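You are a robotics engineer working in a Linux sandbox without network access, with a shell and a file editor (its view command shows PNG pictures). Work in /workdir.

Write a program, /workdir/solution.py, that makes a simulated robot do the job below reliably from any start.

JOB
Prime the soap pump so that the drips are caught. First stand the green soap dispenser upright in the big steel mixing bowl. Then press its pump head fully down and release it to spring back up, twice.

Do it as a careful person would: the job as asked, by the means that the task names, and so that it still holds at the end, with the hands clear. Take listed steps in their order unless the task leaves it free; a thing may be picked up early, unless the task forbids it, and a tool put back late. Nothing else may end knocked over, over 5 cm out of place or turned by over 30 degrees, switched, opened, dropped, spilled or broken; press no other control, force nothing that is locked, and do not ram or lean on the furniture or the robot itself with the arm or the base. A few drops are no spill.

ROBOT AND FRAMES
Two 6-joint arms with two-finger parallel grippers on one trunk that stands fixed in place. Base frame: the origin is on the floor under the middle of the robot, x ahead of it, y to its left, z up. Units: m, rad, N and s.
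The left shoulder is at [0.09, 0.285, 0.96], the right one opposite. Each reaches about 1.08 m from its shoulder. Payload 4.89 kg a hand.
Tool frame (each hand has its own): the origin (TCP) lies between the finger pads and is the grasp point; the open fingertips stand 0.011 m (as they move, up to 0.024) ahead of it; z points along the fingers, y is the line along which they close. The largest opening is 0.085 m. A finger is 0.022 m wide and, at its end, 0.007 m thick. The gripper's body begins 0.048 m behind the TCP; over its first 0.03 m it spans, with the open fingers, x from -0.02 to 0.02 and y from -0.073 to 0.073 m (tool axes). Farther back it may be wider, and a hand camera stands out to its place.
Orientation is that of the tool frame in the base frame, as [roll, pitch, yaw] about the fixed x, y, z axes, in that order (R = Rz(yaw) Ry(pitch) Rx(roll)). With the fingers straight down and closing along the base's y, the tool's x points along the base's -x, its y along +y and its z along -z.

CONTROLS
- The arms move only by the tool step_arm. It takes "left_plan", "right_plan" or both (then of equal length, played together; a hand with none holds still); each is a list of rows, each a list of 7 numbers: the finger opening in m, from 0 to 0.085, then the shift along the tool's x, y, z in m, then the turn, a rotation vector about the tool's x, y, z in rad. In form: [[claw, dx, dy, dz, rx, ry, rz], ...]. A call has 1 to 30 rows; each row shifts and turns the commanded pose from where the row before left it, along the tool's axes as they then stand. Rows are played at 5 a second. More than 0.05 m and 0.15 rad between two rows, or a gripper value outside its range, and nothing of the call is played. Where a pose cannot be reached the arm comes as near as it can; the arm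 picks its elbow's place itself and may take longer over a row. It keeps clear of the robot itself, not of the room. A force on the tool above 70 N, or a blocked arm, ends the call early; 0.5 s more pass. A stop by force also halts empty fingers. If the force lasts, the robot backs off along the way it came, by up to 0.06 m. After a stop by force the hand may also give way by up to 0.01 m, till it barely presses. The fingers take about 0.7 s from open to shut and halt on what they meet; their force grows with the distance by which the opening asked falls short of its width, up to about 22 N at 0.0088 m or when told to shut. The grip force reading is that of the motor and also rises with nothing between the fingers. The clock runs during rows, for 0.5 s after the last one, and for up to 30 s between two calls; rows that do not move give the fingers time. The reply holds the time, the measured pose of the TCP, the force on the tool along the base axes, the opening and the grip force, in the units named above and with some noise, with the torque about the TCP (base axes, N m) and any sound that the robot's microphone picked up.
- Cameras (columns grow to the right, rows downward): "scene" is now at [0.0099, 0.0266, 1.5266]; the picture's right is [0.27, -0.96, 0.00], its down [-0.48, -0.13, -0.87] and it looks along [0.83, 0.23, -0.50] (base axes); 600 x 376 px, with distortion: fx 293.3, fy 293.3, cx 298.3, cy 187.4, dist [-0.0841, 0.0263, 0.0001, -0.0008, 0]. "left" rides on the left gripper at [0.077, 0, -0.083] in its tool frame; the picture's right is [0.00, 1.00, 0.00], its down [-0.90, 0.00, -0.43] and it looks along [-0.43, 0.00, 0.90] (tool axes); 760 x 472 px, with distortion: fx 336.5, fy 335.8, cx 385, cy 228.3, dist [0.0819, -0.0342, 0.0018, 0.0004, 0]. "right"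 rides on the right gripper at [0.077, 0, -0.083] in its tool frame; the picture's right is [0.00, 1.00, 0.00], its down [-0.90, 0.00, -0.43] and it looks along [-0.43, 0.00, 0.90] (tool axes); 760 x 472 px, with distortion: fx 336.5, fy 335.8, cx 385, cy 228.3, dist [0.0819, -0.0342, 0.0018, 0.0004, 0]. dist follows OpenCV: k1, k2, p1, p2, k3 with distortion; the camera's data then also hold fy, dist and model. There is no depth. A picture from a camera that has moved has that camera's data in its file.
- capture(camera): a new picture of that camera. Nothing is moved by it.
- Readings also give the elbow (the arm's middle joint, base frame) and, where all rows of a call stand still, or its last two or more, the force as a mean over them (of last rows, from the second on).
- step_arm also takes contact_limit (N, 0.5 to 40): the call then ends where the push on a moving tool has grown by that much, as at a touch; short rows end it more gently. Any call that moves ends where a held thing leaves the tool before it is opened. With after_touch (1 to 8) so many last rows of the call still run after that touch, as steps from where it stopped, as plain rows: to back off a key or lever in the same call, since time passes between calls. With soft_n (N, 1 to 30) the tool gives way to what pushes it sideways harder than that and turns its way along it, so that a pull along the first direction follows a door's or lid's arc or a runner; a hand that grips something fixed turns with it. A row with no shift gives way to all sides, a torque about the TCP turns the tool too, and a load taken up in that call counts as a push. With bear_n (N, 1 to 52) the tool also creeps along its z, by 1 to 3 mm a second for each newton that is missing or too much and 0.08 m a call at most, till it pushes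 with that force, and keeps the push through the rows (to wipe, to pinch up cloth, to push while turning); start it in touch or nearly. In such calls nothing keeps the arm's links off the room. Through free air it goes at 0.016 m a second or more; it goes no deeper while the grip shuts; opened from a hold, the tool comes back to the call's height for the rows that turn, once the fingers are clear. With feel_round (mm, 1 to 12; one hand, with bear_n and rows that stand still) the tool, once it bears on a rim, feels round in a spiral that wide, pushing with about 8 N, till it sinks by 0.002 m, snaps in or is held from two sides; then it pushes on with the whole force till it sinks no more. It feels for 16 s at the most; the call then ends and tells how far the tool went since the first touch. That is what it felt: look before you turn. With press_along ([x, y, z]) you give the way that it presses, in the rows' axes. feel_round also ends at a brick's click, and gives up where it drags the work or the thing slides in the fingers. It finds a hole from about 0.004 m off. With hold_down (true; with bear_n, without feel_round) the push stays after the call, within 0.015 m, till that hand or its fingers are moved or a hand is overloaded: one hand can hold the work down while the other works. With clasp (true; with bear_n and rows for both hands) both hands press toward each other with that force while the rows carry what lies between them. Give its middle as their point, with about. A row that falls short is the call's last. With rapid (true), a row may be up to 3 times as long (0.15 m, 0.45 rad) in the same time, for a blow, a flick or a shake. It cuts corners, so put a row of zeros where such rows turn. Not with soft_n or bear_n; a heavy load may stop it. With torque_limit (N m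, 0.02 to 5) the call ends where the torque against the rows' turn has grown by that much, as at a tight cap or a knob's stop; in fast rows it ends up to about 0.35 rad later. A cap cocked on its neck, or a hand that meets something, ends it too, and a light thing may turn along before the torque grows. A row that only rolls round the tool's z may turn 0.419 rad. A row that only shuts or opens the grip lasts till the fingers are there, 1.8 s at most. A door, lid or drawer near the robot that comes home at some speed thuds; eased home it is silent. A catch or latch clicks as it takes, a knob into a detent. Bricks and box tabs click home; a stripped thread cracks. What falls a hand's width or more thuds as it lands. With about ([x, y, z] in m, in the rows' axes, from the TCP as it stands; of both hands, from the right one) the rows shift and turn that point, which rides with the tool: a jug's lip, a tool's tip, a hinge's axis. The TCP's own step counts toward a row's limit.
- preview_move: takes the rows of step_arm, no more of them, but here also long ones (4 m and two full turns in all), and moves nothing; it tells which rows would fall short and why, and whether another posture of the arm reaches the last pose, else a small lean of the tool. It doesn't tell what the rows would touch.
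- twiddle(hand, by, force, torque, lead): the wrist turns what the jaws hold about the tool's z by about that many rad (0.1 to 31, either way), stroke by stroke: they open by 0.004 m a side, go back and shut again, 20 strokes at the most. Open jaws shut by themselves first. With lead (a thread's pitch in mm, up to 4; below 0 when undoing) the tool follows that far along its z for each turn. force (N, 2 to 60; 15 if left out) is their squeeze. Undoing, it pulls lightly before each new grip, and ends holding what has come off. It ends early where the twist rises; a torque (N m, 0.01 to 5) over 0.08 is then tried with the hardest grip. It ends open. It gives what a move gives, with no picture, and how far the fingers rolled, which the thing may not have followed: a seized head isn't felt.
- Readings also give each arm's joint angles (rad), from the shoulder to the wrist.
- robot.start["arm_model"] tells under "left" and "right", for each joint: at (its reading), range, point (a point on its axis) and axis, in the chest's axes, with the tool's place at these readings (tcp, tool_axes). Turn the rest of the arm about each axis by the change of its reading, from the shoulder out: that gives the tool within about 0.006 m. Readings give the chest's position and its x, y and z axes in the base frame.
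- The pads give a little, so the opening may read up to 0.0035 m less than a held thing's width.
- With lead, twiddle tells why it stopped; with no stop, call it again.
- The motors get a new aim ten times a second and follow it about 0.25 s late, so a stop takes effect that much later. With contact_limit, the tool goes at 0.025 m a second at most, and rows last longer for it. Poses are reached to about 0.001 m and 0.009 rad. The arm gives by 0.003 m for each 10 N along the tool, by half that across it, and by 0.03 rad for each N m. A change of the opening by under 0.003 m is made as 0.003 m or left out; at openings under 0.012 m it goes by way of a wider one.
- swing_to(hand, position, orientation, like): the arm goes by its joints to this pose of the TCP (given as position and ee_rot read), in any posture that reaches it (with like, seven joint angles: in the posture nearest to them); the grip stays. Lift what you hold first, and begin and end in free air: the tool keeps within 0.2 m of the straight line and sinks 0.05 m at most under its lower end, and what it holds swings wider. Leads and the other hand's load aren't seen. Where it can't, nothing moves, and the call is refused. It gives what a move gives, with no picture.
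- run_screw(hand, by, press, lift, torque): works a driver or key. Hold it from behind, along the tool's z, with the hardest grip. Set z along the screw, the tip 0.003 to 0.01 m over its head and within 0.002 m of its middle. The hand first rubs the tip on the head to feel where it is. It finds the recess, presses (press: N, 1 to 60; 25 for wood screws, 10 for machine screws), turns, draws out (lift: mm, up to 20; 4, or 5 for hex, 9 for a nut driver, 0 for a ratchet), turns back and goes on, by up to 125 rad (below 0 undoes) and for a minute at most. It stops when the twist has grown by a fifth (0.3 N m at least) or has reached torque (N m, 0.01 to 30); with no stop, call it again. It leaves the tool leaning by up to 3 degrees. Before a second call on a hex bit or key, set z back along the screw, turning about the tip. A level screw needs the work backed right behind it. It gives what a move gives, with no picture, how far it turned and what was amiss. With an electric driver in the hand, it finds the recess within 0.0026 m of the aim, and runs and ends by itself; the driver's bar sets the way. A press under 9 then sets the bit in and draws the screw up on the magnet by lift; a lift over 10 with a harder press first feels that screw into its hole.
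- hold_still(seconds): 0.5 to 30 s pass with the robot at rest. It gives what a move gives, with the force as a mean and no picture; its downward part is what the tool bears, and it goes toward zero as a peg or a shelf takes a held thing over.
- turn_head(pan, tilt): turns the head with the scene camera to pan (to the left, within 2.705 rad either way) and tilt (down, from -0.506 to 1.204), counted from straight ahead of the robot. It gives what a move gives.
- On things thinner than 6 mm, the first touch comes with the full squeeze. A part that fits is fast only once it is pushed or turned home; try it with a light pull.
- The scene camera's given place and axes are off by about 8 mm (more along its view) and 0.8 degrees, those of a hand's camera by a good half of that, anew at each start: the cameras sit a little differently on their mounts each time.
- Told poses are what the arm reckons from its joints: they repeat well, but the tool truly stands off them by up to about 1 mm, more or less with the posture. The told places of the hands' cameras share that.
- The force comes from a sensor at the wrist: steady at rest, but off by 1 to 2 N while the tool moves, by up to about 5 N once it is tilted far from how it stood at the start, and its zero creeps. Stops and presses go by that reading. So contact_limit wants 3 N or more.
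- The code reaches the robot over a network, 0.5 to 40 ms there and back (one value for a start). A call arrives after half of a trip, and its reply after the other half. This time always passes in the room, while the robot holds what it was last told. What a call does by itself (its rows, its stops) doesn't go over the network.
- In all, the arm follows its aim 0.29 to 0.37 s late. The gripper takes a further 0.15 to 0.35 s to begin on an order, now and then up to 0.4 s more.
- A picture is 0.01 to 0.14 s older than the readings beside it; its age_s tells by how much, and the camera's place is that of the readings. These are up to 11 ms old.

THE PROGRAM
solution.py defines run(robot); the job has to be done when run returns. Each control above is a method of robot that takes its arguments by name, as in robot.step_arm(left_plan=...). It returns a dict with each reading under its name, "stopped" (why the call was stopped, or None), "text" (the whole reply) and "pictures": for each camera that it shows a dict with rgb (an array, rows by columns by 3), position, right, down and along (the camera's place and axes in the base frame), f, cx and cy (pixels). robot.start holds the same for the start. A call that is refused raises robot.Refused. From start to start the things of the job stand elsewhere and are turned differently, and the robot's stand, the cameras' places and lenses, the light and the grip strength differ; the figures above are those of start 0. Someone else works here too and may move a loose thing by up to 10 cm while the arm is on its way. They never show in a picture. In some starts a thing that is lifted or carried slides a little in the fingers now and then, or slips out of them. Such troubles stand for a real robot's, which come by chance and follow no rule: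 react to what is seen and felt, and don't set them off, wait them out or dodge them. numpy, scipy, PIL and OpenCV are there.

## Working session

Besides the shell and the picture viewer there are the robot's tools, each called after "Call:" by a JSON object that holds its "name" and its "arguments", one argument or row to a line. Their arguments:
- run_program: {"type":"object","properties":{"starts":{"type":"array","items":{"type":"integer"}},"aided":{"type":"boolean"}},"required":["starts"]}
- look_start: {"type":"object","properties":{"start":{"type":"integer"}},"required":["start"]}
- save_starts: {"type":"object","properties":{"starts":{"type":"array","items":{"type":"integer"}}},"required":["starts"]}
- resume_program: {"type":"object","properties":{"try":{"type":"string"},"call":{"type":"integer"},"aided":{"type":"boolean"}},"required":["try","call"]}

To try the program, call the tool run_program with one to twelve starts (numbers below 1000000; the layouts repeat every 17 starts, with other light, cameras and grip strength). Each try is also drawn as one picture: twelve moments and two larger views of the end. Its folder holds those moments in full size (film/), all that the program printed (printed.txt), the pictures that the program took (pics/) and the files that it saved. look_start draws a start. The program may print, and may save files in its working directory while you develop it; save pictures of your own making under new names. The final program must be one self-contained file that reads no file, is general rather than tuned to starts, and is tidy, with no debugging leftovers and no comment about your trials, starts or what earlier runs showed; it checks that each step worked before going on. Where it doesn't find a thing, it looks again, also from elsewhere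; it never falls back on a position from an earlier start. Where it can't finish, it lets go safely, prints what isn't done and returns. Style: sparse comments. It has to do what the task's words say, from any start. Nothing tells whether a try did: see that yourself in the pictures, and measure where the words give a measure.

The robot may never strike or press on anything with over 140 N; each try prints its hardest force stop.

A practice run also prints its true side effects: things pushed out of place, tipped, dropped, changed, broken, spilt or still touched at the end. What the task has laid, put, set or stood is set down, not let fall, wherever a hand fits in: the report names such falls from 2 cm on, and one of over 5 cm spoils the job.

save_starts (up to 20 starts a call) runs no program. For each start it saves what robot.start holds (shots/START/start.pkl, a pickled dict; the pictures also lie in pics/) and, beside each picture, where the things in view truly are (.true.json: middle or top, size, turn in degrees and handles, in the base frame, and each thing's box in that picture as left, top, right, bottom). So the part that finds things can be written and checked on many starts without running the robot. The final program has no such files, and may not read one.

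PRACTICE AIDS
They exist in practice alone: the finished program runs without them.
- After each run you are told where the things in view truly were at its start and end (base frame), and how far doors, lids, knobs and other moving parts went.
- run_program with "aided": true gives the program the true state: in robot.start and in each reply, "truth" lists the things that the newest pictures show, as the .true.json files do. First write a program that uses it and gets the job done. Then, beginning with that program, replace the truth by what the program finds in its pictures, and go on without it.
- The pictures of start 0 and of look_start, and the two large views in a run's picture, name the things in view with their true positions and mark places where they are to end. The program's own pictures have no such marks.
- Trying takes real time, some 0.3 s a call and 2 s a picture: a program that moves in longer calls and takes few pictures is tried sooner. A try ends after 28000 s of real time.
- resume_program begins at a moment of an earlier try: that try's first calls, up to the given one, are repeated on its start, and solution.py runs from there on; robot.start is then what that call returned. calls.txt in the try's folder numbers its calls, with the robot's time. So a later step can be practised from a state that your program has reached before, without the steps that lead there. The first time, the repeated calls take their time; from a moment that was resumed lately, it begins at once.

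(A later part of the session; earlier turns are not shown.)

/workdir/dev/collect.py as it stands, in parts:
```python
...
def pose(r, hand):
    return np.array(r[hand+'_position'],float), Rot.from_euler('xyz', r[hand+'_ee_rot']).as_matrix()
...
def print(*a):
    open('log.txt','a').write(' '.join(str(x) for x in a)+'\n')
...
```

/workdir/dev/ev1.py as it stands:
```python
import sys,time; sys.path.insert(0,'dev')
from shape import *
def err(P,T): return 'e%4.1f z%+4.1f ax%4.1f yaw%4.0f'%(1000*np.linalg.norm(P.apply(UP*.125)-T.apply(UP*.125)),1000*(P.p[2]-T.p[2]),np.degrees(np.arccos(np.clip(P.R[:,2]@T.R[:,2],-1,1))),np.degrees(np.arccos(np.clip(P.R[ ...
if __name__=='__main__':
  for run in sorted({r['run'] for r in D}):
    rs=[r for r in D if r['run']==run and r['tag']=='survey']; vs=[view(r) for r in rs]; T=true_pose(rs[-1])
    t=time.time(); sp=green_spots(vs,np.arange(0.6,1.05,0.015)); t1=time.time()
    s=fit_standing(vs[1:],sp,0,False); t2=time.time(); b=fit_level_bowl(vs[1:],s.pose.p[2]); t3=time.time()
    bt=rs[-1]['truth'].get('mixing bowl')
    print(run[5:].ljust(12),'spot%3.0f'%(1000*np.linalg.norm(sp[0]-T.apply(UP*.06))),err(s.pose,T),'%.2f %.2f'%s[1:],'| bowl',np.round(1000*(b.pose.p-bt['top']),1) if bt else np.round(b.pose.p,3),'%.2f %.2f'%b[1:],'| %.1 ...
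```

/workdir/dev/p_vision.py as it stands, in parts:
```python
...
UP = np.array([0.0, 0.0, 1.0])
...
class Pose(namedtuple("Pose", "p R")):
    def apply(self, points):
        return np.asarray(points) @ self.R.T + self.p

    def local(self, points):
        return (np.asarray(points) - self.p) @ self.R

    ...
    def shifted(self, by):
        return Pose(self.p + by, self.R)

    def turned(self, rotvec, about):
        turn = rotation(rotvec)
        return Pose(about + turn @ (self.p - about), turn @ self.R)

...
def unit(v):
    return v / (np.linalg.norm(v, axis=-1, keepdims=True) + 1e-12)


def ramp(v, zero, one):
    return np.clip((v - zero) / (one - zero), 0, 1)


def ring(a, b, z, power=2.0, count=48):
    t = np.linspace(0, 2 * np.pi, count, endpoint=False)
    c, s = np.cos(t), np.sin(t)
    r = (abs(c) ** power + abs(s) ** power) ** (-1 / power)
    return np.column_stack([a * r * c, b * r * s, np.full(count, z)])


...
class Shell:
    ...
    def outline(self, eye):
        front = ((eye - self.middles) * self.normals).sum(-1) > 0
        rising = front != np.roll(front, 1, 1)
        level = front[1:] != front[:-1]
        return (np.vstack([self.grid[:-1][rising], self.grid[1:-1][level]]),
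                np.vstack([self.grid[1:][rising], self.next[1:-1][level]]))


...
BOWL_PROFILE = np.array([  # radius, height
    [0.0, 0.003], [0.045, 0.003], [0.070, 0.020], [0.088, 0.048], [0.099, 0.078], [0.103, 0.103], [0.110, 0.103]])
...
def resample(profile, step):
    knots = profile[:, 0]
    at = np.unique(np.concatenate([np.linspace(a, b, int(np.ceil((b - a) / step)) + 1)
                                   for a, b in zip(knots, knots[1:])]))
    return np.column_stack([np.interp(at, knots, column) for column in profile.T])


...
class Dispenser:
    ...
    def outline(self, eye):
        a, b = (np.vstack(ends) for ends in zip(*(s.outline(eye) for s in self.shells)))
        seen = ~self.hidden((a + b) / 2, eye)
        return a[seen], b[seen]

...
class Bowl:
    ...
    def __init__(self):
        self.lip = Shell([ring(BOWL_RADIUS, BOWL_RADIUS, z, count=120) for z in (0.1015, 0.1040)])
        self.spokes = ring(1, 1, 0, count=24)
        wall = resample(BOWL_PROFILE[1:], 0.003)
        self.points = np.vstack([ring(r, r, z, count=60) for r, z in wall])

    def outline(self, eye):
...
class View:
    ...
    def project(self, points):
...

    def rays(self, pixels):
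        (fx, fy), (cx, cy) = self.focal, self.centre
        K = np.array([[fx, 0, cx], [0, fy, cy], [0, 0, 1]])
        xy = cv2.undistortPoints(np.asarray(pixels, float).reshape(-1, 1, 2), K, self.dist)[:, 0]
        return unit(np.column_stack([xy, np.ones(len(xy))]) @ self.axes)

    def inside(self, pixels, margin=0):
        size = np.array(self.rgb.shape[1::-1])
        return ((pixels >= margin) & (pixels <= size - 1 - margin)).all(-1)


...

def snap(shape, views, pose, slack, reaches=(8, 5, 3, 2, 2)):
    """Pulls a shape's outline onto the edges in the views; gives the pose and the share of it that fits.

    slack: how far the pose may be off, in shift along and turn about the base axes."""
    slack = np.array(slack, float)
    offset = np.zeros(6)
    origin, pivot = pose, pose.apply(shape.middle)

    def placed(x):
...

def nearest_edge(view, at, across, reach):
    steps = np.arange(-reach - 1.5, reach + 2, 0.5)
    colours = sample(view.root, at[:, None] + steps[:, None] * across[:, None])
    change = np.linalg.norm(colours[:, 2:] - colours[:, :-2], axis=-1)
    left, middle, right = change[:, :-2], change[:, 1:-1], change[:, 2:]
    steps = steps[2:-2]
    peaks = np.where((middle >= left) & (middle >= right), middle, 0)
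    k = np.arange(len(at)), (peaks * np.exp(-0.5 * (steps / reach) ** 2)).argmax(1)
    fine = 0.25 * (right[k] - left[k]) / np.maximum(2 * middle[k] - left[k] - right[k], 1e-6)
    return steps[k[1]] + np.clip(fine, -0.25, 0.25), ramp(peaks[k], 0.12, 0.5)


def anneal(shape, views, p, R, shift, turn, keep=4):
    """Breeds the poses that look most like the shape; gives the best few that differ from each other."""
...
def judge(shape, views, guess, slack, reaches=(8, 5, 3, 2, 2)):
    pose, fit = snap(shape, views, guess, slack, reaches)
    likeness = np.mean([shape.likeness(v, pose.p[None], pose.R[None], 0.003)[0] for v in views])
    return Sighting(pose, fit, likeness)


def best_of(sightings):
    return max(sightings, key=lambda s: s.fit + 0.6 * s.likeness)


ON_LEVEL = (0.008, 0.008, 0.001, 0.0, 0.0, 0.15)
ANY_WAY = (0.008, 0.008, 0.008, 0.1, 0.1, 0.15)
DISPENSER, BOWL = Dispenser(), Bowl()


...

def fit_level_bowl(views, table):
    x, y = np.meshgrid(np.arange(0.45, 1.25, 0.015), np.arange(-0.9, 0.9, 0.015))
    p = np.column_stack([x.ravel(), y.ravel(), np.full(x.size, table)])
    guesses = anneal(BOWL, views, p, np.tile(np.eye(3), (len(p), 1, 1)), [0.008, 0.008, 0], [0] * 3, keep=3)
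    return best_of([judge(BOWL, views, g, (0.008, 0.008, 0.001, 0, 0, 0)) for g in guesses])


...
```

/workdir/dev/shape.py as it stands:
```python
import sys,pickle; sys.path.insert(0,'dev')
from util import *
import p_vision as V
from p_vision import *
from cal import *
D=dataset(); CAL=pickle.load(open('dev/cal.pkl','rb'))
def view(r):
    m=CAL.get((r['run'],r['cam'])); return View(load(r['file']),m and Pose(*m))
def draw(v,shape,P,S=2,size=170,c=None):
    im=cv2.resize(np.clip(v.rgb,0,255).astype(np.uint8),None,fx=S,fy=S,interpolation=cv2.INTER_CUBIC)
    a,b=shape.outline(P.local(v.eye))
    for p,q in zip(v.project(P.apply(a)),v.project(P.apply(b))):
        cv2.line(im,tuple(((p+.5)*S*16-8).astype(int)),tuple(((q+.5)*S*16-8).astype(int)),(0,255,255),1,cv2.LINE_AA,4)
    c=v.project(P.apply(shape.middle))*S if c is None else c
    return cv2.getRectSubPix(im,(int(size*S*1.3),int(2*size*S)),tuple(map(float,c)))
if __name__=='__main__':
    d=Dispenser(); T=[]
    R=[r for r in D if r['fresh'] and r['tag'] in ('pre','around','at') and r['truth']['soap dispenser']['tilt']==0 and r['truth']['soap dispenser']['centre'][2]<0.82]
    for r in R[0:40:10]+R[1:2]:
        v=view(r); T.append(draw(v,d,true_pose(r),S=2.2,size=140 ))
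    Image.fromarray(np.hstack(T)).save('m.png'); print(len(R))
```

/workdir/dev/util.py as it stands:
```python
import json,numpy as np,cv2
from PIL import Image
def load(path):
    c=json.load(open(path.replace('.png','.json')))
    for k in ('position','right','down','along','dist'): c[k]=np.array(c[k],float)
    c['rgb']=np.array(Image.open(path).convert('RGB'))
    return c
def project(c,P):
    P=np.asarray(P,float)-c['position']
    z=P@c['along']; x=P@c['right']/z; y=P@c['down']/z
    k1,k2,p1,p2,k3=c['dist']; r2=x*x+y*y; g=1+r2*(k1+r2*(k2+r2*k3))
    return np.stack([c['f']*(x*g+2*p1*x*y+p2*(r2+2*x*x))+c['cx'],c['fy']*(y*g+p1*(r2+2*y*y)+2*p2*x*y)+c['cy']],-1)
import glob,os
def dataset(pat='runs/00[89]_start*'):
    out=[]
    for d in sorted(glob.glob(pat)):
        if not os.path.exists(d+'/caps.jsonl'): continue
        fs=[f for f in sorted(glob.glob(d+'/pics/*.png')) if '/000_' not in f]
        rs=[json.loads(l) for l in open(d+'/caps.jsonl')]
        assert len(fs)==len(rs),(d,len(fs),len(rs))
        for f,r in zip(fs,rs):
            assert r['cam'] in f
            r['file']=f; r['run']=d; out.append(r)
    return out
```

View /workdir/m.png

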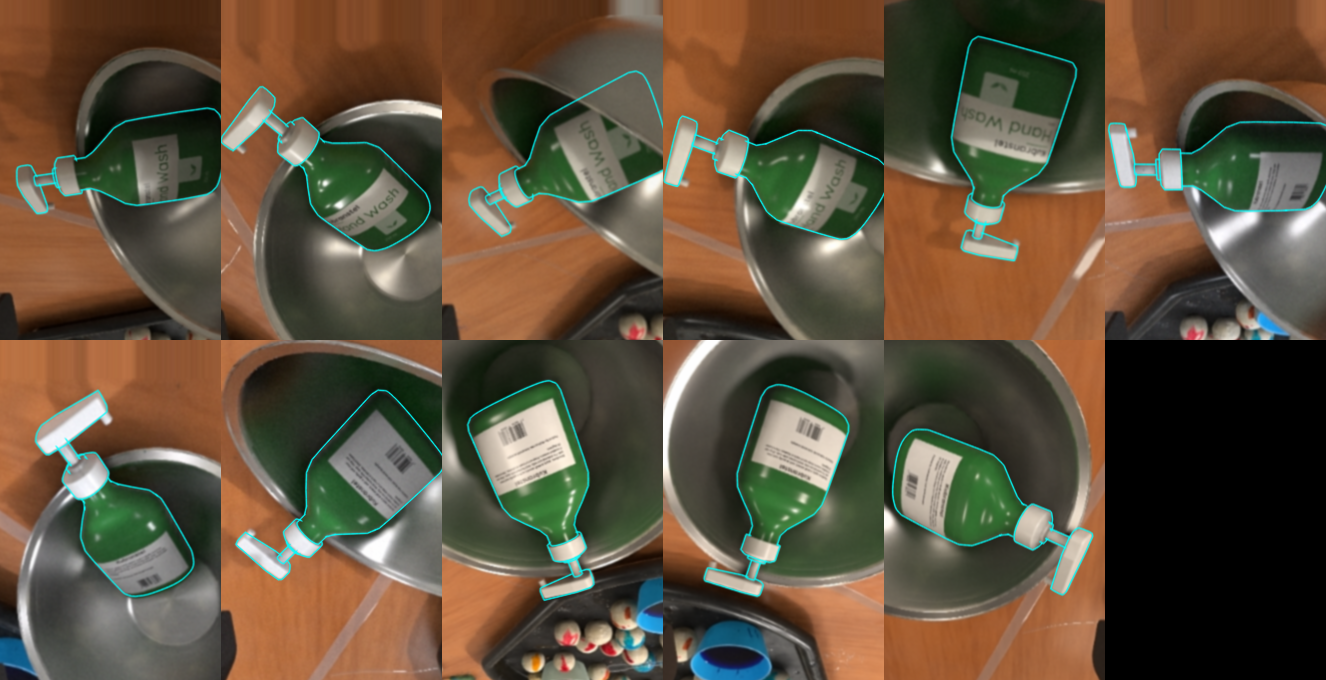

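```bash
cd /workdir; python3 - <<'E'
import pickle,glob,numpy as np
s=pickle.load(open(sorted(glob.glob('shots/*/start.pkl'))[0],'rb'))
print([k for k in s]); m=s['arm_model']['left']
print(m.keys() if isinstance(m,dict) else m)
for j in (m['joints'] if 'joints' in m else []): print(j)
for f in sorted(glob.glob('shots/*/start.pkl')):
    s=pickle.load(open(f,'rb')); print(f[6:-10],s['left_position'],s['right_position'],s['left_ee_rot'],s['chest position'] if 'chest position' in s else '')
E
head -30 runs/007_start0/calls.txt | cut -c1-220; ls runs/007_start0 runs/007_start0/film; grep -A14 "^plan left" runs/007_start1/log.txt | head -5; tail -22 runs/007_start1/log.txt
```

```text
['stopped', 'text', 't', 'left_position', 'left_ee_rot', 'left_ft_force', 'left_moment', 'left_opening', 'left_grip_force', 'left_joint angles', 'left_elbow', 'right_position', 'right_ee_rot', 'right_ft_force', 'right_moment', 'right_opening', 'right_grip_force', 'right_joint angles', 'right_elbow', 'chest position', 'chest axes', 'head pan, tilt', 'pictures', 'arm_model']
dict_keys(['at', 'range', 'point', 'axis', 'slides', 'tcp', 'tool_axes'])
0 [0.5948, 0.4011, 1.1098] [0.5298, -0.1829, 1.1778] [-3.141, 0.0, -3.141] [0.0, 0.0, 0.96]
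1 [0.6216, 0.3198, 1.1141] [0.4458, -0.1623, 1.2062] [3.142, 0.0, -3.14] [0.0, 0.0002, 0.9599]
10 [0.5444, 0.1337, 1.138] [0.595, -0.3563, 1.0972] [-3.142, 0.0, -3.14] [0.0, 0.0001, 0.9601]
11 [0.5455, 0.1282, 1.1097] [0.6301, -0.2849, 1.134] [-3.141, 0.0, -3.141] [0.0001, 0.0001, 0.9601]
12 [0.5494, 0.11, 1.1179] [0.4842, -0.282, 1.1657] [-3.141, 0.0, -3.141] [0.0001, 0.0001, 0.9599]
13 [0.5544, 0.2932, 1.1736] [0.5278, -0.188, 1.1312] [3.142, 0.0, 3.142] [0.0, -0.0001, 0.9601]
14 [0.5448, 0.2519, 1.0975] [0.5399, -0.151, 1.1614] [-3.141, 0.0, -3.142] [-0.0, -0.0001, 0.96]
15 [0.5686, 0.382, 1.1064] [0.4698, -0.067, 1.1732] [-3.141, 0.0, 3.14] [0.0002, 0.0002, 0.9601]
16 [0.5301, 0.181, 1.1693] [0.5058, -0.2412, 1.1934] [3.141, 0.0, -3.141] [0.0, 0.0, 0.96]
2 [0.5064, 0.2409, 1.1723] [0.5301, -0.1811, 1.1864] [3.14, 0.0, 3.14] [0.0, 0.0001, 0.9599]
3 [0.5409, 0.148, 1.1148] [0.5109, -0.3333, 1.0991] [3.141, 0.0, -3.14] [-0.0001, 0.0001, 0.9599]
4 [0.5061, 0.2409, 1.1526] [0.5182, -0.2129, 1.202] [3.142, 0.0, -3.141] [0.0001, -0.0, 0.9599]
5 [0.5348, 0.1682, 1.1476] [0.6222, -0.3312, 1.1429] [3.141, 0.0, -3.141] [0.0, 0.0, 0.9601]
6 [0.4637, 0.1008, 1.1762] [0.4959, -0.2617, 1.168] [-3.142, 0.0, 3.141] [0.0001, 0.0001, 0.96]
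7 [0.555, 0.2335, 1.1683] [0.511, -0.2314, 1.1626] [-3.141, 0.0, 3.142] [-0.0002, -0.0001, 0.9601]
8 [0.463, 0.104, 1.1753] [0.548, -0.3652, 1.1698] [3.141, 0.0, 3.141] [-0.0, -0.0, 0.9601]
9 [0.5223, 0.2034, 1.1376] [0.5318, -0.1772, 1.143] [3.142, 0.002, -3.142] [0.0, -0.0002, 0.96]
1 1.5 s step_arm
2 3.7 s step_arm
3 4.9 s turn_head
4 5.0 s capture
5 5.0 s capture
6 8.7 s step_arm
7 8.7 s capture
8 9.6 s step_arm
9 11.2 s step_arm
10 11.2 s capture
11 13.3 s step_arm
12 13.3 s capture
13 14.4 s step_arm
14 14.4 s capture
15 14.4 s capture
16 15.9 s step_arm
17 15.9 s capture
18 18.8 s step_arm
19 18.8 s capture
20 18.9 s capture
21 20.7 s step_arm
22 20.8 s capture
23 22.0 s step_arm
24 22.0 s capture
25 24.1 s step_arm
26 24.1 s capture
27 25.4 s step_arm
28 25.4 s capture
29 25.4 s capture
30 25.5 s capture
runs/007_start0:
calls.txt
film
film.png
log.txt
pics
printed.txt
solution.py

runs/007_start0/film:
00_0s.png
01_5s.png
02_9s.png
03_14s.png
04_19s.png
05_21s.png
06_24s.png
07_25s.png
08_30s.png
09_36s.png
10_40s.png
11_41s.png
plan left [ 20.  -2. -10.]
go l 9.1 [ 0.743 -0.117  0.977] e4 F 0.0 0.0852 
   pre [0.78, -0.118, 0.818] 178.0 0 -0.0 [0.845, 0.3, 0.754]
go l 10.0 [ 0.75  -0.117  0.958] e1 F -0.1 0.0852 
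go l 11.5 [ 0.777 -0.118  0.883] e1 F -0.1 0.0852 
   down [0.845, 0.3, 0.823] 170.0 0 -0.0 [0.845, 0.3, 0.754]
go l 25.3 [0.843 0.301 0.887] e1 F -0.5 0.0852 
   open [0.845, 0.3, 0.822] 170.0 0 -0.0 [0.845, 0.3, 0.754]
go l 26.8 [0.809 0.307 0.981] e1 F -0.3 0.0852 
   away [0.845, 0.3, 0.822] 170.0 0 -0.0 [0.845, 0.3, 0.754]
   press [0.845, 0.3, 0.822] 170.0 0 -0.0 [0.845, 0.3, 0.754]
go l 28.8 [0.845 0.3   0.983] e0 F -0.5 0.0 
go l 29.6 [0.845 0.3   0.951] e1 F -0.3 0.0 
go l 31.9 [0.845 0.3   0.916] e14 F 27.6 0.0 
   pressed [0.845, 0.3, 0.822] 170.0 0 0.013 [0.845, 0.3, 0.754]
[0.8459, 0.2997, 0.9294] [-2.5, 0.5, 27.4]
go l 34.6 [0.845 0.3   0.973] e15 F -0.7 0.0 
go l 35.4 [0.845 0.3   0.951] e0 F -0.5 0.0 
   up [0.845, 0.3, 0.822] 170.0 0 -0.0 [0.845, 0.3, 0.754]
go l 37.7 [0.845 0.3   0.916] e13 F 23.6 0.0 
   pressed [0.846, 0.3, 0.822] 170.0 0 0.013 [0.845, 0.3, 0.754]
[0.8456, 0.2995, 0.9293] [-3.5, 0.5, 23.6]
go l 40.5 [0.845 0.3   0.973] e14 F -0.4 0.0 
go l 41.3 [0.845 0.3   0.951] e1 F -0.3 0.0 
   up [0.846, 0.3, 0.822] 170.0 0 -0.0 [0.845, 0.3, 0.754]
go l 42.6 [0.845 0.3   1.043] e1 F -0.6 0.0 
   end [0.846, 0.3, 0.822] 170.0 0 -0.0 [0.845, 0.3, 0.754]
```

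```bash
cd /workdir; python3 - <<'E'
import pickle,glob,numpy as np
s=pickle.load(open(sorted(glob.glob('shots/*/start.pkl'))[0],'rb'))
for h in ('left','right'): print(s['arm_model'][h]['range'],s['arm_model'][h]['at'],s['arm_model'][h]['point'])
print(s['pictures']['left'].keys())
E
cat runs/007_start0/log.txt | cut -c1-170 | head -40; grep -h "held thing" runs/00[789]_*/log.txt | cut -c1-110
```

```text
[[-2.96706, 2.96706], [-1.65806, 1.95477], [0.0, 0.0], [0.03491, 2.86234], [-1.15192, 4.76475], [-2.96706, 2.96706], [-3.05433, 3.05433]] [-0.21799, 0.0644, 0.0, 1.58877, 1.65318, 1.57062, -0.21834] [[0.06, 0.42, 0.0], [0.0898, 0.2853, 0.0], [0.0898, 0.2853, 0.0], [0.0882, 0.4191, 0.4241], [0.4696, 0.5036, 0.3919], [0.4971, 0.3796, 0.3919], [0.5947, 0.4012, 0.2919]]
[[-2.96706, 2.96706], [-1.65806, 1.95477], [0.0, 0.0], [0.03491, 2.86234], [-1.15192, 4.76475], [-2.96706, 2.96706], [-3.05433, 3.05433]] [0.20961, 0.04311, 0.0, 1.43745, 1.48091, 1.57027, 0.20961] [[0.06, -0.42, 0.0], [0.0313, -0.285, 0.0], [0.0313, -0.285, 0.0], [0.0765, -0.4093, 0.4246], [0.4584, -0.3281, 0.4599], [0.4319, -0.2039, 0.4599], [0.5298, -0.183, 0.3599]]
dict_keys(['position', 'right', 'down', 'along', 'f', 'cx', 'cy', 'fy', 'dist', 'model', 'age_s', 'rgb'])
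go l 1.5 [0.5  0.5  1.15] e0 F 0.1 0.0851 
go r 3.7 [ 0.5  -0.5   1.15] e1 F -0.3 0.0851 
   start [0.933, 0.02, 0.818] 95.0 0 -0.0 [0.954, 0.262, 0.754]
   before [0.933, 0.02, 0.818] 95.0 0 -0.0 [0.954, 0.262, 0.754]
plan left [ 40. -85. -10.]
go l 8.7 [0.927 0.089 0.958] e2 F 1.7 0.0851 
   pre [0.933, 0.02, 0.818] 95.0 0 -0.0 [0.954, 0.262, 0.754]
go l 9.6 [0.928 0.076 0.943] e1 F 1.4 0.0851 
go l 11.2 [0.933 0.025 0.882] e1 F 1.4 0.0851 
go l 13.3 [0.933 0.025 0.882] e1 F 1.3 0.0308 
grip 21.7
   gripped [0.933, 0.02, 0.819] 95.0 0 -0.0 [0.954, 0.262, 0.754]
go l 14.4 [0.933 0.025 0.912] e1 F 0.7 0.0216 
   lifted [0.933, 0.02, 0.819] 95.0 0 0.0 [0.954, 0.262, 0.754]
go l 15.9 [0.933 0.025 1.012] e1 F -1.7 0.0216 
   high [0.933, 0.021, 0.918] 95.0 1 -0.0 [0.954, 0.262, 0.754]
go l 18.8 [0.949 0.263 1.016] e1 F -0.6 0.0216 
   over [0.957, 0.261, 0.922] 170.0 1 -0.0 [0.954, 0.262, 0.754]
go l 20.7 [0.949 0.263 0.911] e1 F 1.2 0.0216 
   low [0.954, 0.262, 0.819] 170.0 0 0.0003 [0.954, 0.262, 0.754]
go l 22.0 [0.949 0.263 0.876] e34 F 3.4 0.0216 stopped in row 4 (left hand): the force on the tool changed by as much as was asked; the commanded pose now lies on the row
   down [0.954, 0.262, 0.819] 170.0 0 0.0021 [0.954, 0.262, 0.754]
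go l 24.1 [0.948 0.263 0.91 ] e0 F 0.5 0.0851 
   open [0.955, 0.262, 0.818] 170.0 0 -0.0 [0.954, 0.262, 0.754]
go l 25.4 [0.885 0.274 0.986] e2 F 0.6 0.0851 
   away [0.955, 0.262, 0.818] 170.0 0 -0.0 [0.954, 0.262, 0.754]
   press [0.955, 0.262, 0.818] 170.0 0 -0.0 [0.969, 0.396, 0.754]
go l 27.1 [0.962 0.261 0.981] e1 F 0.9 0.0 
go l 28.0 [0.962 0.261 0.949] e1 F 0.7 0.0 
go l 30.2 [0.962 0.261 0.914] e13 F 21.3 0.0 
   pressed [0.955, 0.262, 0.818] 170.0 0 0.013 [0.969, 0.396, 0.754]
[0.9623, 0.2609, 0.9267] [-0.8, -1.4, 21.6]
go l 32.9 [0.962 0.261 0.971] e14 F 0.4 0.0 
go l 33.8 [0.962 0.261 0.949] e1 F 0.8 0.0 
   up [0.955, 0.262, 0.818] 170.0 0 -0.0 [0.969, 0.396, 0.754]
go l 36.1 [0.962 0.261 0.914] e13 F 21.0 0.0 
   pressed [0.955, 0.262, 0.818] 170.0 0 0.013 [0.969, 0.396, 0.754]
[0.9611, 0.2605, 0.9268] [-2.4, 0.9, 22.0]
go l 38.8 [0.962 0.261 0.971] e14 F 0.2 0.0 
go l 39.6 [0.962 0.261 0.949] e0 F 0.7 0.0 
go r 17.2 [ 0.832 -0.259  1.012] e1 F -2.5 0.0 stopped in row 4 (right hand): the held thing left the tool; th
go l 39.5 [0.851 0.288 1.017] e168 F -0.5 0.0 stopped in row 6 (left hand): the held thing left the tool; the 
go l 14.7 [ 0.83  -0.056  0.913] e0 F 1.1 0.0221 stopped in row 3 (left hand): the held thing left the tool; t
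go left [0.933 0.025 1.012] err [-0.0008 -0.0004  0.0008] [ 0.007  0.001 -0.002] stopped in row 4 (left hand):
go left [ 0.83  -0.056  1.013] err [-0.      0.0002  0.0003] [ 0.002 -0.001 -0.002] stopped in row 4 (left han
go right [0.814 0.078 1.016] err [ 0.0445 -0.2415 -0.0018] [ 0.001 -0.008 -0.748] stopped in row 6 (right hand
```

```bash
cd /workdir; python3 - <<'E'
s=open('dev/p_vision.py').read()
# drop unused parts, add the near fits
a=s.index("    def rays(self, pixels):"); b=s.index("    def inside(self")
s=s[:a]+s[b:]
s=s.replace("""        wall = resample(BOWL_PROFILE[1:], 0.003)
        self.points = np.vstack([ring(r, r, z, count=60) for r, z in wall])
""","""        self.wall = resample(BOWL_PROFILE, 0.001)

    def distance(self, points):
        section = np.column_stack([np.hypot(points[:, 0], points[:, 1]), points[:, 2]])
        return np.linalg.norm(section[:, None] - self.wall, axis=-1).min(1)
""")
a=s.index("def fit_level_bowl")
s=s[:a]+'''def fit_about(views, guesses):
    p, R = (np.array(v) for v in zip(*guesses))
    bred = anneal(DISPENSER, views, p, R, [0.003] * 3, [0.06] * 3, keep=2)
    return best_of([judge(DISPENSER, views, g, CLOSE_BY, (12, 8, 5, 3, 2, 2)) for g in [guesses[0], *bred]])


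def fit_bowl(views, table, last=None):
    x, y = np.meshgrid(np.arange(0.45, 1.25, 0.015), np.arange(-0.9, 0.9, 0.015))
    p = np.column_stack([x.ravel(), y.ravel(), np.full(x.size, table)])
    guesses = anneal(BOWL, views, p, np.tile(np.eye(3), (len(p), 1, 1)), [0.008, 0.008, 0], [0] * 3, keep=3)
    guesses += [] if last is None else [last]
    return best_of([judge(BOWL, views, g, (0.008, 0.008, 0.001, 0, 0, 0), (12, 8, 5, 3, 2, 2)) for g in guesses])
'''
s=s.replace("ANY_WAY = (0.008, 0.008, 0.008, 0.1, 0.1, 0.15)\n","ANY_WAY = (0.008, 0.008, 0.008, 0.1, 0.1, 0.15)\nCLOSE_BY = (0.004, 0.004, 0.004, 0.1, 0.1, 0.1)\n")
open('dev/p_vision.py','w').write(s)
E
cat > dev/ev5.py <<'E'
import sys,time; sys.path.insert(0,'dev')
from ev1 import *
for run in sorted({r['run'] for r in D}):
    R=[r for r in D if r['run']==run]
    for i,r in enumerate(R):
        if r['tag'] not in sys.argv[1:] : continue
        bt=r['truth'].get('steel mixing bowl')
        if not bt: continue
        oth=[q for q in R if q['cam'] not in (r['cam'],'scene') and q['tag']==('over_other' if r['tag']=='over' else 'survey' if r['tag'] in('pre','held') else 'survey2')]
        if r['tag']=='over': oth=[R[i+1]]
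        out=''
        for vs in ([view(r)],[view(r)]+[view(q) for q in oth[:1]]):
            b=fit_bowl(vs,0.75); out+=' | %-16s %.2f %.2f'%(np.round(1000*(b.pose.p+UP*.0525-bt['centre'])).astype(int),*b[1:])
        print(run[5:].ljust(12),r['tag'].ljust(6),r['cam'][0],'%2d'%bt['tilt'],out)
E
python3 dev/ev5.py held over away
```

```text
008_start0   held   l  0  | [-207 -392    1] 0.14 0.09 | [2 6 1]          0.74 0.25
008_start0   away   l  0  | [-258 -342    0] 0.08 0.17 | [2 5 1]          0.76 0.25
008_start15  held   l  0  | [ 139 -604    0] 0.31 0.05 | [ 9 10  1]       0.85 0.24
008_start15  over   l  0  | [ 4 -1  0]       0.72 0.53 | [ 4 -1  0]       0.62 0.22
008_start15  away   l  0  | [ 3 -1  1]       0.89 0.73 | [ 3 -1  1]       0.78 0.41
008_start19  over   r  0  | [407 -33   1]    0.74 0.09 | [-2  3  2]       0.69 0.53
008_start19  away   r  0  | [-1  5  1]       0.65 0.19 | [4 2 1]          0.52 0.33
008_start19  held   l  0  | [-1  4  0]       0.45 0.23 | [0 4 0]          0.55 0.35
008_start19  over   l  0  | [-1  0  0]       0.77 0.45 | [-1  0  0]       0.61 0.28
008_start19  away   l  0  | [ 0 -1  0]       0.91 0.72 | [ 0 -1  0]       0.73 0.40
008_start20  over   r  0  | [1 3 0]          0.44 0.28 | [0 1 1]          0.62 0.55
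008_start20  away   r  0  | [231 -70   1]    0.60 0.17 | [ 9 -1 -1]       0.55 0.32
008_start20  held   l  0  | [1 4 0]          0.67 0.22 | [2 3 0]          0.56 0.12
008_start20  away   l  0  | [0 2 0]          0.79 0.75 | [1 2 0]          0.64 0.38
008_start22  over   r  0  | [-1  0  1]       0.83 0.48 | [-1  1 -1]       0.57 0.49
008_start22  away   r  0  | [0 0 2]          0.95 0.83 | [ 1  7 -3]       0.44 0.26
008_start28  over   r  0  | [4 1 0]          0.79 0.34 | [3 0 0]          0.69 0.20
008_start28  away   r  0  | [2 0 2]          0.92 0.86 | [2 0 2]          0.82 0.44
008_start7   held   l  0  | [ 136 -693    0] 0.17 0.10 | [ 1 -3  0]       0.81 0.39
008_start7   away   l  0  | [ 450 -167    0] 0.48 0.18 | [ 1 -3  0]       0.86 0.39
009_start1   held   l  0  | [ 127 -574    1] 0.25 0.23 | [-1 -8  0]       0.76 0.30
009_start1   over   l  0  | [ 1  0 -1]       0.78 0.36 | [ 1  0 -1]       0.70 0.41
009_start1   away   l  0  | [-1 -1 -1]       0.90 0.61 | [ 0 -1 -1]       0.79 0.61
009_start12  held   r  0  | [261   0   1]    0.42 -0.04 | [2 1 0]          0.92 0.45
009_start12  over   r  0  | [-3  0  0]       0.69 0.47 | [-3  0  0]       0.61 0.36
009_start12  away   r 47  | [ 351 -467  -17] 0.71 -0.00 | [-303  250  -17] 0.13 0.01
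009_start13  held   r  0  | [ 373 -275    1] 0.22 0.17 | [-3 -1  0]       0.71 0.42
009_start13  over   r  0  | [0 1 2]          0.80 0.58 | [0 1 2]          0.67 0.49
009_start13  away   r  0  | [7 1 0]          0.40 0.29 | [ 1  1 -1]       0.66 0.53
009_start15  held   l  0  | [ 181 -632    1] 0.20 0.09 | [5 8 1]          0.85 0.31
009_start15  away   l  0  | [ 378 -136    1] 0.37 0.13 | [5 2 1]          0.69 0.24
009_start16  held   l  0  | [-157 -458    1] 0.19 0.20 | [ 0 -6  0]       0.15 0.40
009_start16  over   l  0  | [ 2 -2  0]       0.76 0.78 | [ 2 -2  0]       0.70 0.62
009_start16  away   l 47  | [391 245 -18]    0.32 0.18 | [-286 -322  -18] 0.19 0.00
009_start4   over   l  0  | [0 0 0]          0.87 0.66 | [0 0 0]          0.80 0.41
009_start4   away   l 47  | [277 110 -18]    0.39 0.19 | [-372 -422  -17] 0.21 -0.05
009_start5   held   r  0  | [ 211 -535    0] 0.28 0.07 | [-1  1  0]       0.95 0.46
009_start5   over   r  0  | [ 0  0 -1]       0.79 0.84 | [-1  0  1]       0.83 0.82
009_start5   away   r  0  | [-2  0  0]       0.84 0.81 | [-2  0  0]       0.85 0.84
009_start8   over   r  0  | [ 238 -746    0] 0.17 0.08 | [-1  2  1]       0.64 0.40
009_start8   away   r  0  | [0 3 0]          1.00 0.36 | [0 2 1]          0.73 0.48
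```

```bash
cd /workdir; python3 - <<'E'
s=open('dev/p_vision.py').read()
a=s.index("def snap("); b=s.index("def nearest_edge")
s=s[:a]+'''def snap(shape, views, pose, slack, reaches):
    """Pulls a shape's outline onto the edges in the views.

    slack is how far the pose may be off, in shift along and turn about the base axes.
    Gives the pose and the share of the outline that fits in the best view."""
    slack, offset = np.array(slack, float), np.zeros(6)
    origin, pivot = pose, pose.apply(shape.middle)

    def placed(x):
        return origin.turned(x[3:] * slack[3:], pivot).shifted(x[:3] * slack[:3])

    for reach in reaches:
        pose = placed(offset)
        matches = [m for m in (match_outline(shape, view, pose, reach) for view in views) if m]
        if not matches:
            return pose, 0.0
        weight = np.concatenate([m.weight for m in matches])
        miss, *nudged = (np.concatenate([m.misses(placed(x)) for m in matches])
                         for x in (offset, *(offset + 0.01 * np.eye(6))))
        slope = (np.array(nudged) - miss).T / 0.01
        step = np.zeros(6)
        for _ in range(5):
            w = 0.05 * weight / (1 + ((miss + slope @ step) / (0.35 * reach)) ** 2)
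            step = -np.linalg.solve(slope.T * w @ slope + np.eye(6), slope.T * w @ miss + offset)
        offset += step
    pose = placed(offset)
    return pose, max(m.weight @ (abs(m.misses(pose)) < 1.2) * m.scale for m in matches)


class Match(namedtuple("Match", "view points edges across weight scale")):
    def misses(self, pose):
        return ((self.view.project(pose.apply(self.points)) - self.edges) * self.across).sum(1)


def match_outline(shape, view, pose, reach):
    a, b = shape.outline(pose.local(view.eye))
    ua, ub = view.project(pose.apply(a)), view.project(pose.apply(b))
    length = np.linalg.norm(ub - ua, axis=1)
    inside = view.inside((ua + ub) / 2, reach + 3)
    keep = inside & (length > 0.05)
    if not keep.any():
        return None
    at, across = (ua + ub)[keep] / 2, unit(ub - ua)[keep, ::-1] * [1, -1]
    miss, strength = nearest_edge(view, at, across, reach)
    return Match(view, (a + b)[keep] / 2, at + miss[:, None] * across, across, length[keep] * strength,
                 ramp(inside.mean(), 0.15, 0.45) / length[keep].sum())


'''+s[b:]
open('dev/p_vision.py','w').write(s)
E
python3 dev/ev5.py held over away | cut -c1-100; python3 dev/cal.py
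```

```text
008_start0   held   l  0  | [-207 -392    1] 0.14 0.09 | [2 6 1]          0.74 0.25
008_start0   away   l  0  | [-258 -342    0] 0.08 0.17 | [2 5 1]          0.76 0.25
008_start15  held   l  0  | [ 139 -604    0] 0.31 0.05 | [ 9 10  1]       0.85 0.24
008_start15  over   l  0  | [ 4 -1  0]       0.72 0.53 | [ 4 -1  0]       0.74 0.22
008_start15  away   l  0  | [ 3 -1  1]       0.89 0.73 | [ 3 -1  1]       0.90 0.41
008_start19  over   r  0  | [407 -33   1]    0.74 0.09 | [-2  3  2]       0.97 0.53
008_start19  away   r  0  | [-1  5  1]       0.65 0.19 | [4 2 1]          0.61 0.33
008_start19  held   l  0  | [-1  4  0]       0.45 0.23 | [0 4 0]          0.68 0.35
008_start19  over   l  0  | [-1  0  0]       0.77 0.45 | [-1  0  0]       0.78 0.28
008_start19  away   l  0  | [ 0 -1  0]       0.91 0.72 | [ 0 -1  0]       0.89 0.40
008_start20  over   r  0  | [1 3 0]          0.44 0.28 | [0 1 1]          0.98 0.55
008_start20  away   r  0  | [231 -70   1]    0.60 0.17 | [ 9 -1 -1]       0.57 0.32
008_start20  held   l  0  | [1 4 0]          0.67 0.22 | [2 3 0]          0.62 0.12
008_start20  away   l  0  | [0 2 0]          0.79 0.75 | [1 2 0]          0.70 0.38
008_start22  over   r  0  | [-1  0  1]       0.83 0.48 | [-1  1 -1]       0.60 0.49
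008_start22  away   r  0  | [0 0 2]          0.95 0.83 | [ 1  7 -3]       0.48 0.26
008_start28  over   r  0  | [4 1 0]          0.79 0.34 | [3 1 0]          0.77 0.20
008_start28  away   r  0  | [2 0 2]          0.92 0.86 | [2 0 2]          0.94 0.44
008_start7   held   l  0  | [ 136 -693    0] 0.17 0.10 | [ 1 -3  0]       0.81 0.39
008_start7   away   l  0  | [  22 -795    1] 0.20 0.19 | [ 1 -3  0]       0.86 0.39
009_start1   held   l  0  | [ 127 -574    1] 0.25 0.23 | [-1 -8  0]       0.76 0.30
009_start1   over   l  0  | [ 1  0 -1]       0.78 0.36 | [ 1  0 -1]       0.77 0.41
009_start1   away   l  0  | [-1 -1 -1]       0.90 0.61 | [ 0 -1 -1]       0.89 0.61
009_start12  held   r  0  | [261   0   1]    0.42 -0.04 | [2 1 0]          0.92 0.45
009_start12  over   r  0  | [-3  0  0]       0.69 0.47 | [-3  0  0]       0.69 0.36
009_start12  away   r 47  | [273 172 -17]    0.56 -0.10 | [-303  250  -17] 0.13 0.01
009_start13  held   r  0  | [ 373 -275    1] 0.22 0.17 | [-3 -1  0]       0.71 0.42
009_start13  over   r  0  | [0 1 2]          0.80 0.58 | [0 1 2]          0.79 0.49
009_start13  away   r  0  | [7 1 0]          0.40 0.29 | [ 1  1 -1]       0.76 0.53
009_start15  held   l  0  | [ 181 -632    1] 0.20 0.09 | [5 8 1]          0.85 0.31
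009_start15  away   l  0  | [ 378 -136    1] 0.37 0.13 | [5 2 1]          0.51 0.24
009_start16  held   l  0  | [-157 -458    1] 0.19 0.20 | [ 0 -6  0]       0.81 0.40
009_start16  over   l  0  | [ 2 -2  0]       0.76 0.78 | [ 2 -2  0]       0.72 0.62
009_start16  away   l 47  | [391 245 -18]    0.32 0.18 | [-286 -322  -18] 0.22 0.00
009_start4   over   l  0  | [0 0 0]          0.87 0.66 | [0 0 0]          0.86 0.41
009_start4   away   l 47  | [277 110 -18]    0.39 0.19 | [-372 -422  -17] 0.21 -0.05
009_start5   held   r  0  | [ 211 -535    0] 0.28 0.07 | [-1  1  0]       0.95 0.46
009_start5   over   r  0  | [ 0  0 -1]       0.79 0.84 | [-1  0  1]       0.86 0.82
009_start5   away   r  0  | [-2  0  0]       0.84 0.81 | [-2  0  0]       0.93 0.84
009_start8   over   r  0  | [ 238 -746    0] 0.17 0.08 | [-1  2  1]       0.51 0.40
009_start8   away   r  0  | [0 3 0]          0.70 0.36 | [0 2 1]          0.70 0.48
[-0.6 -1.2  0.1  0.1  0.2  0.9  0.  -0.  -0.   0.1 -0.   0.2]
[2.5 2.6 4.2 0.4 1.3 3.2 0.1 0.1 0.1 0.6 0.6 1. ]
[5.4 7.3 7.8 1.1 2.7 6.9 0.3 0.2 0.2 1.9 1.8 3.5]
```

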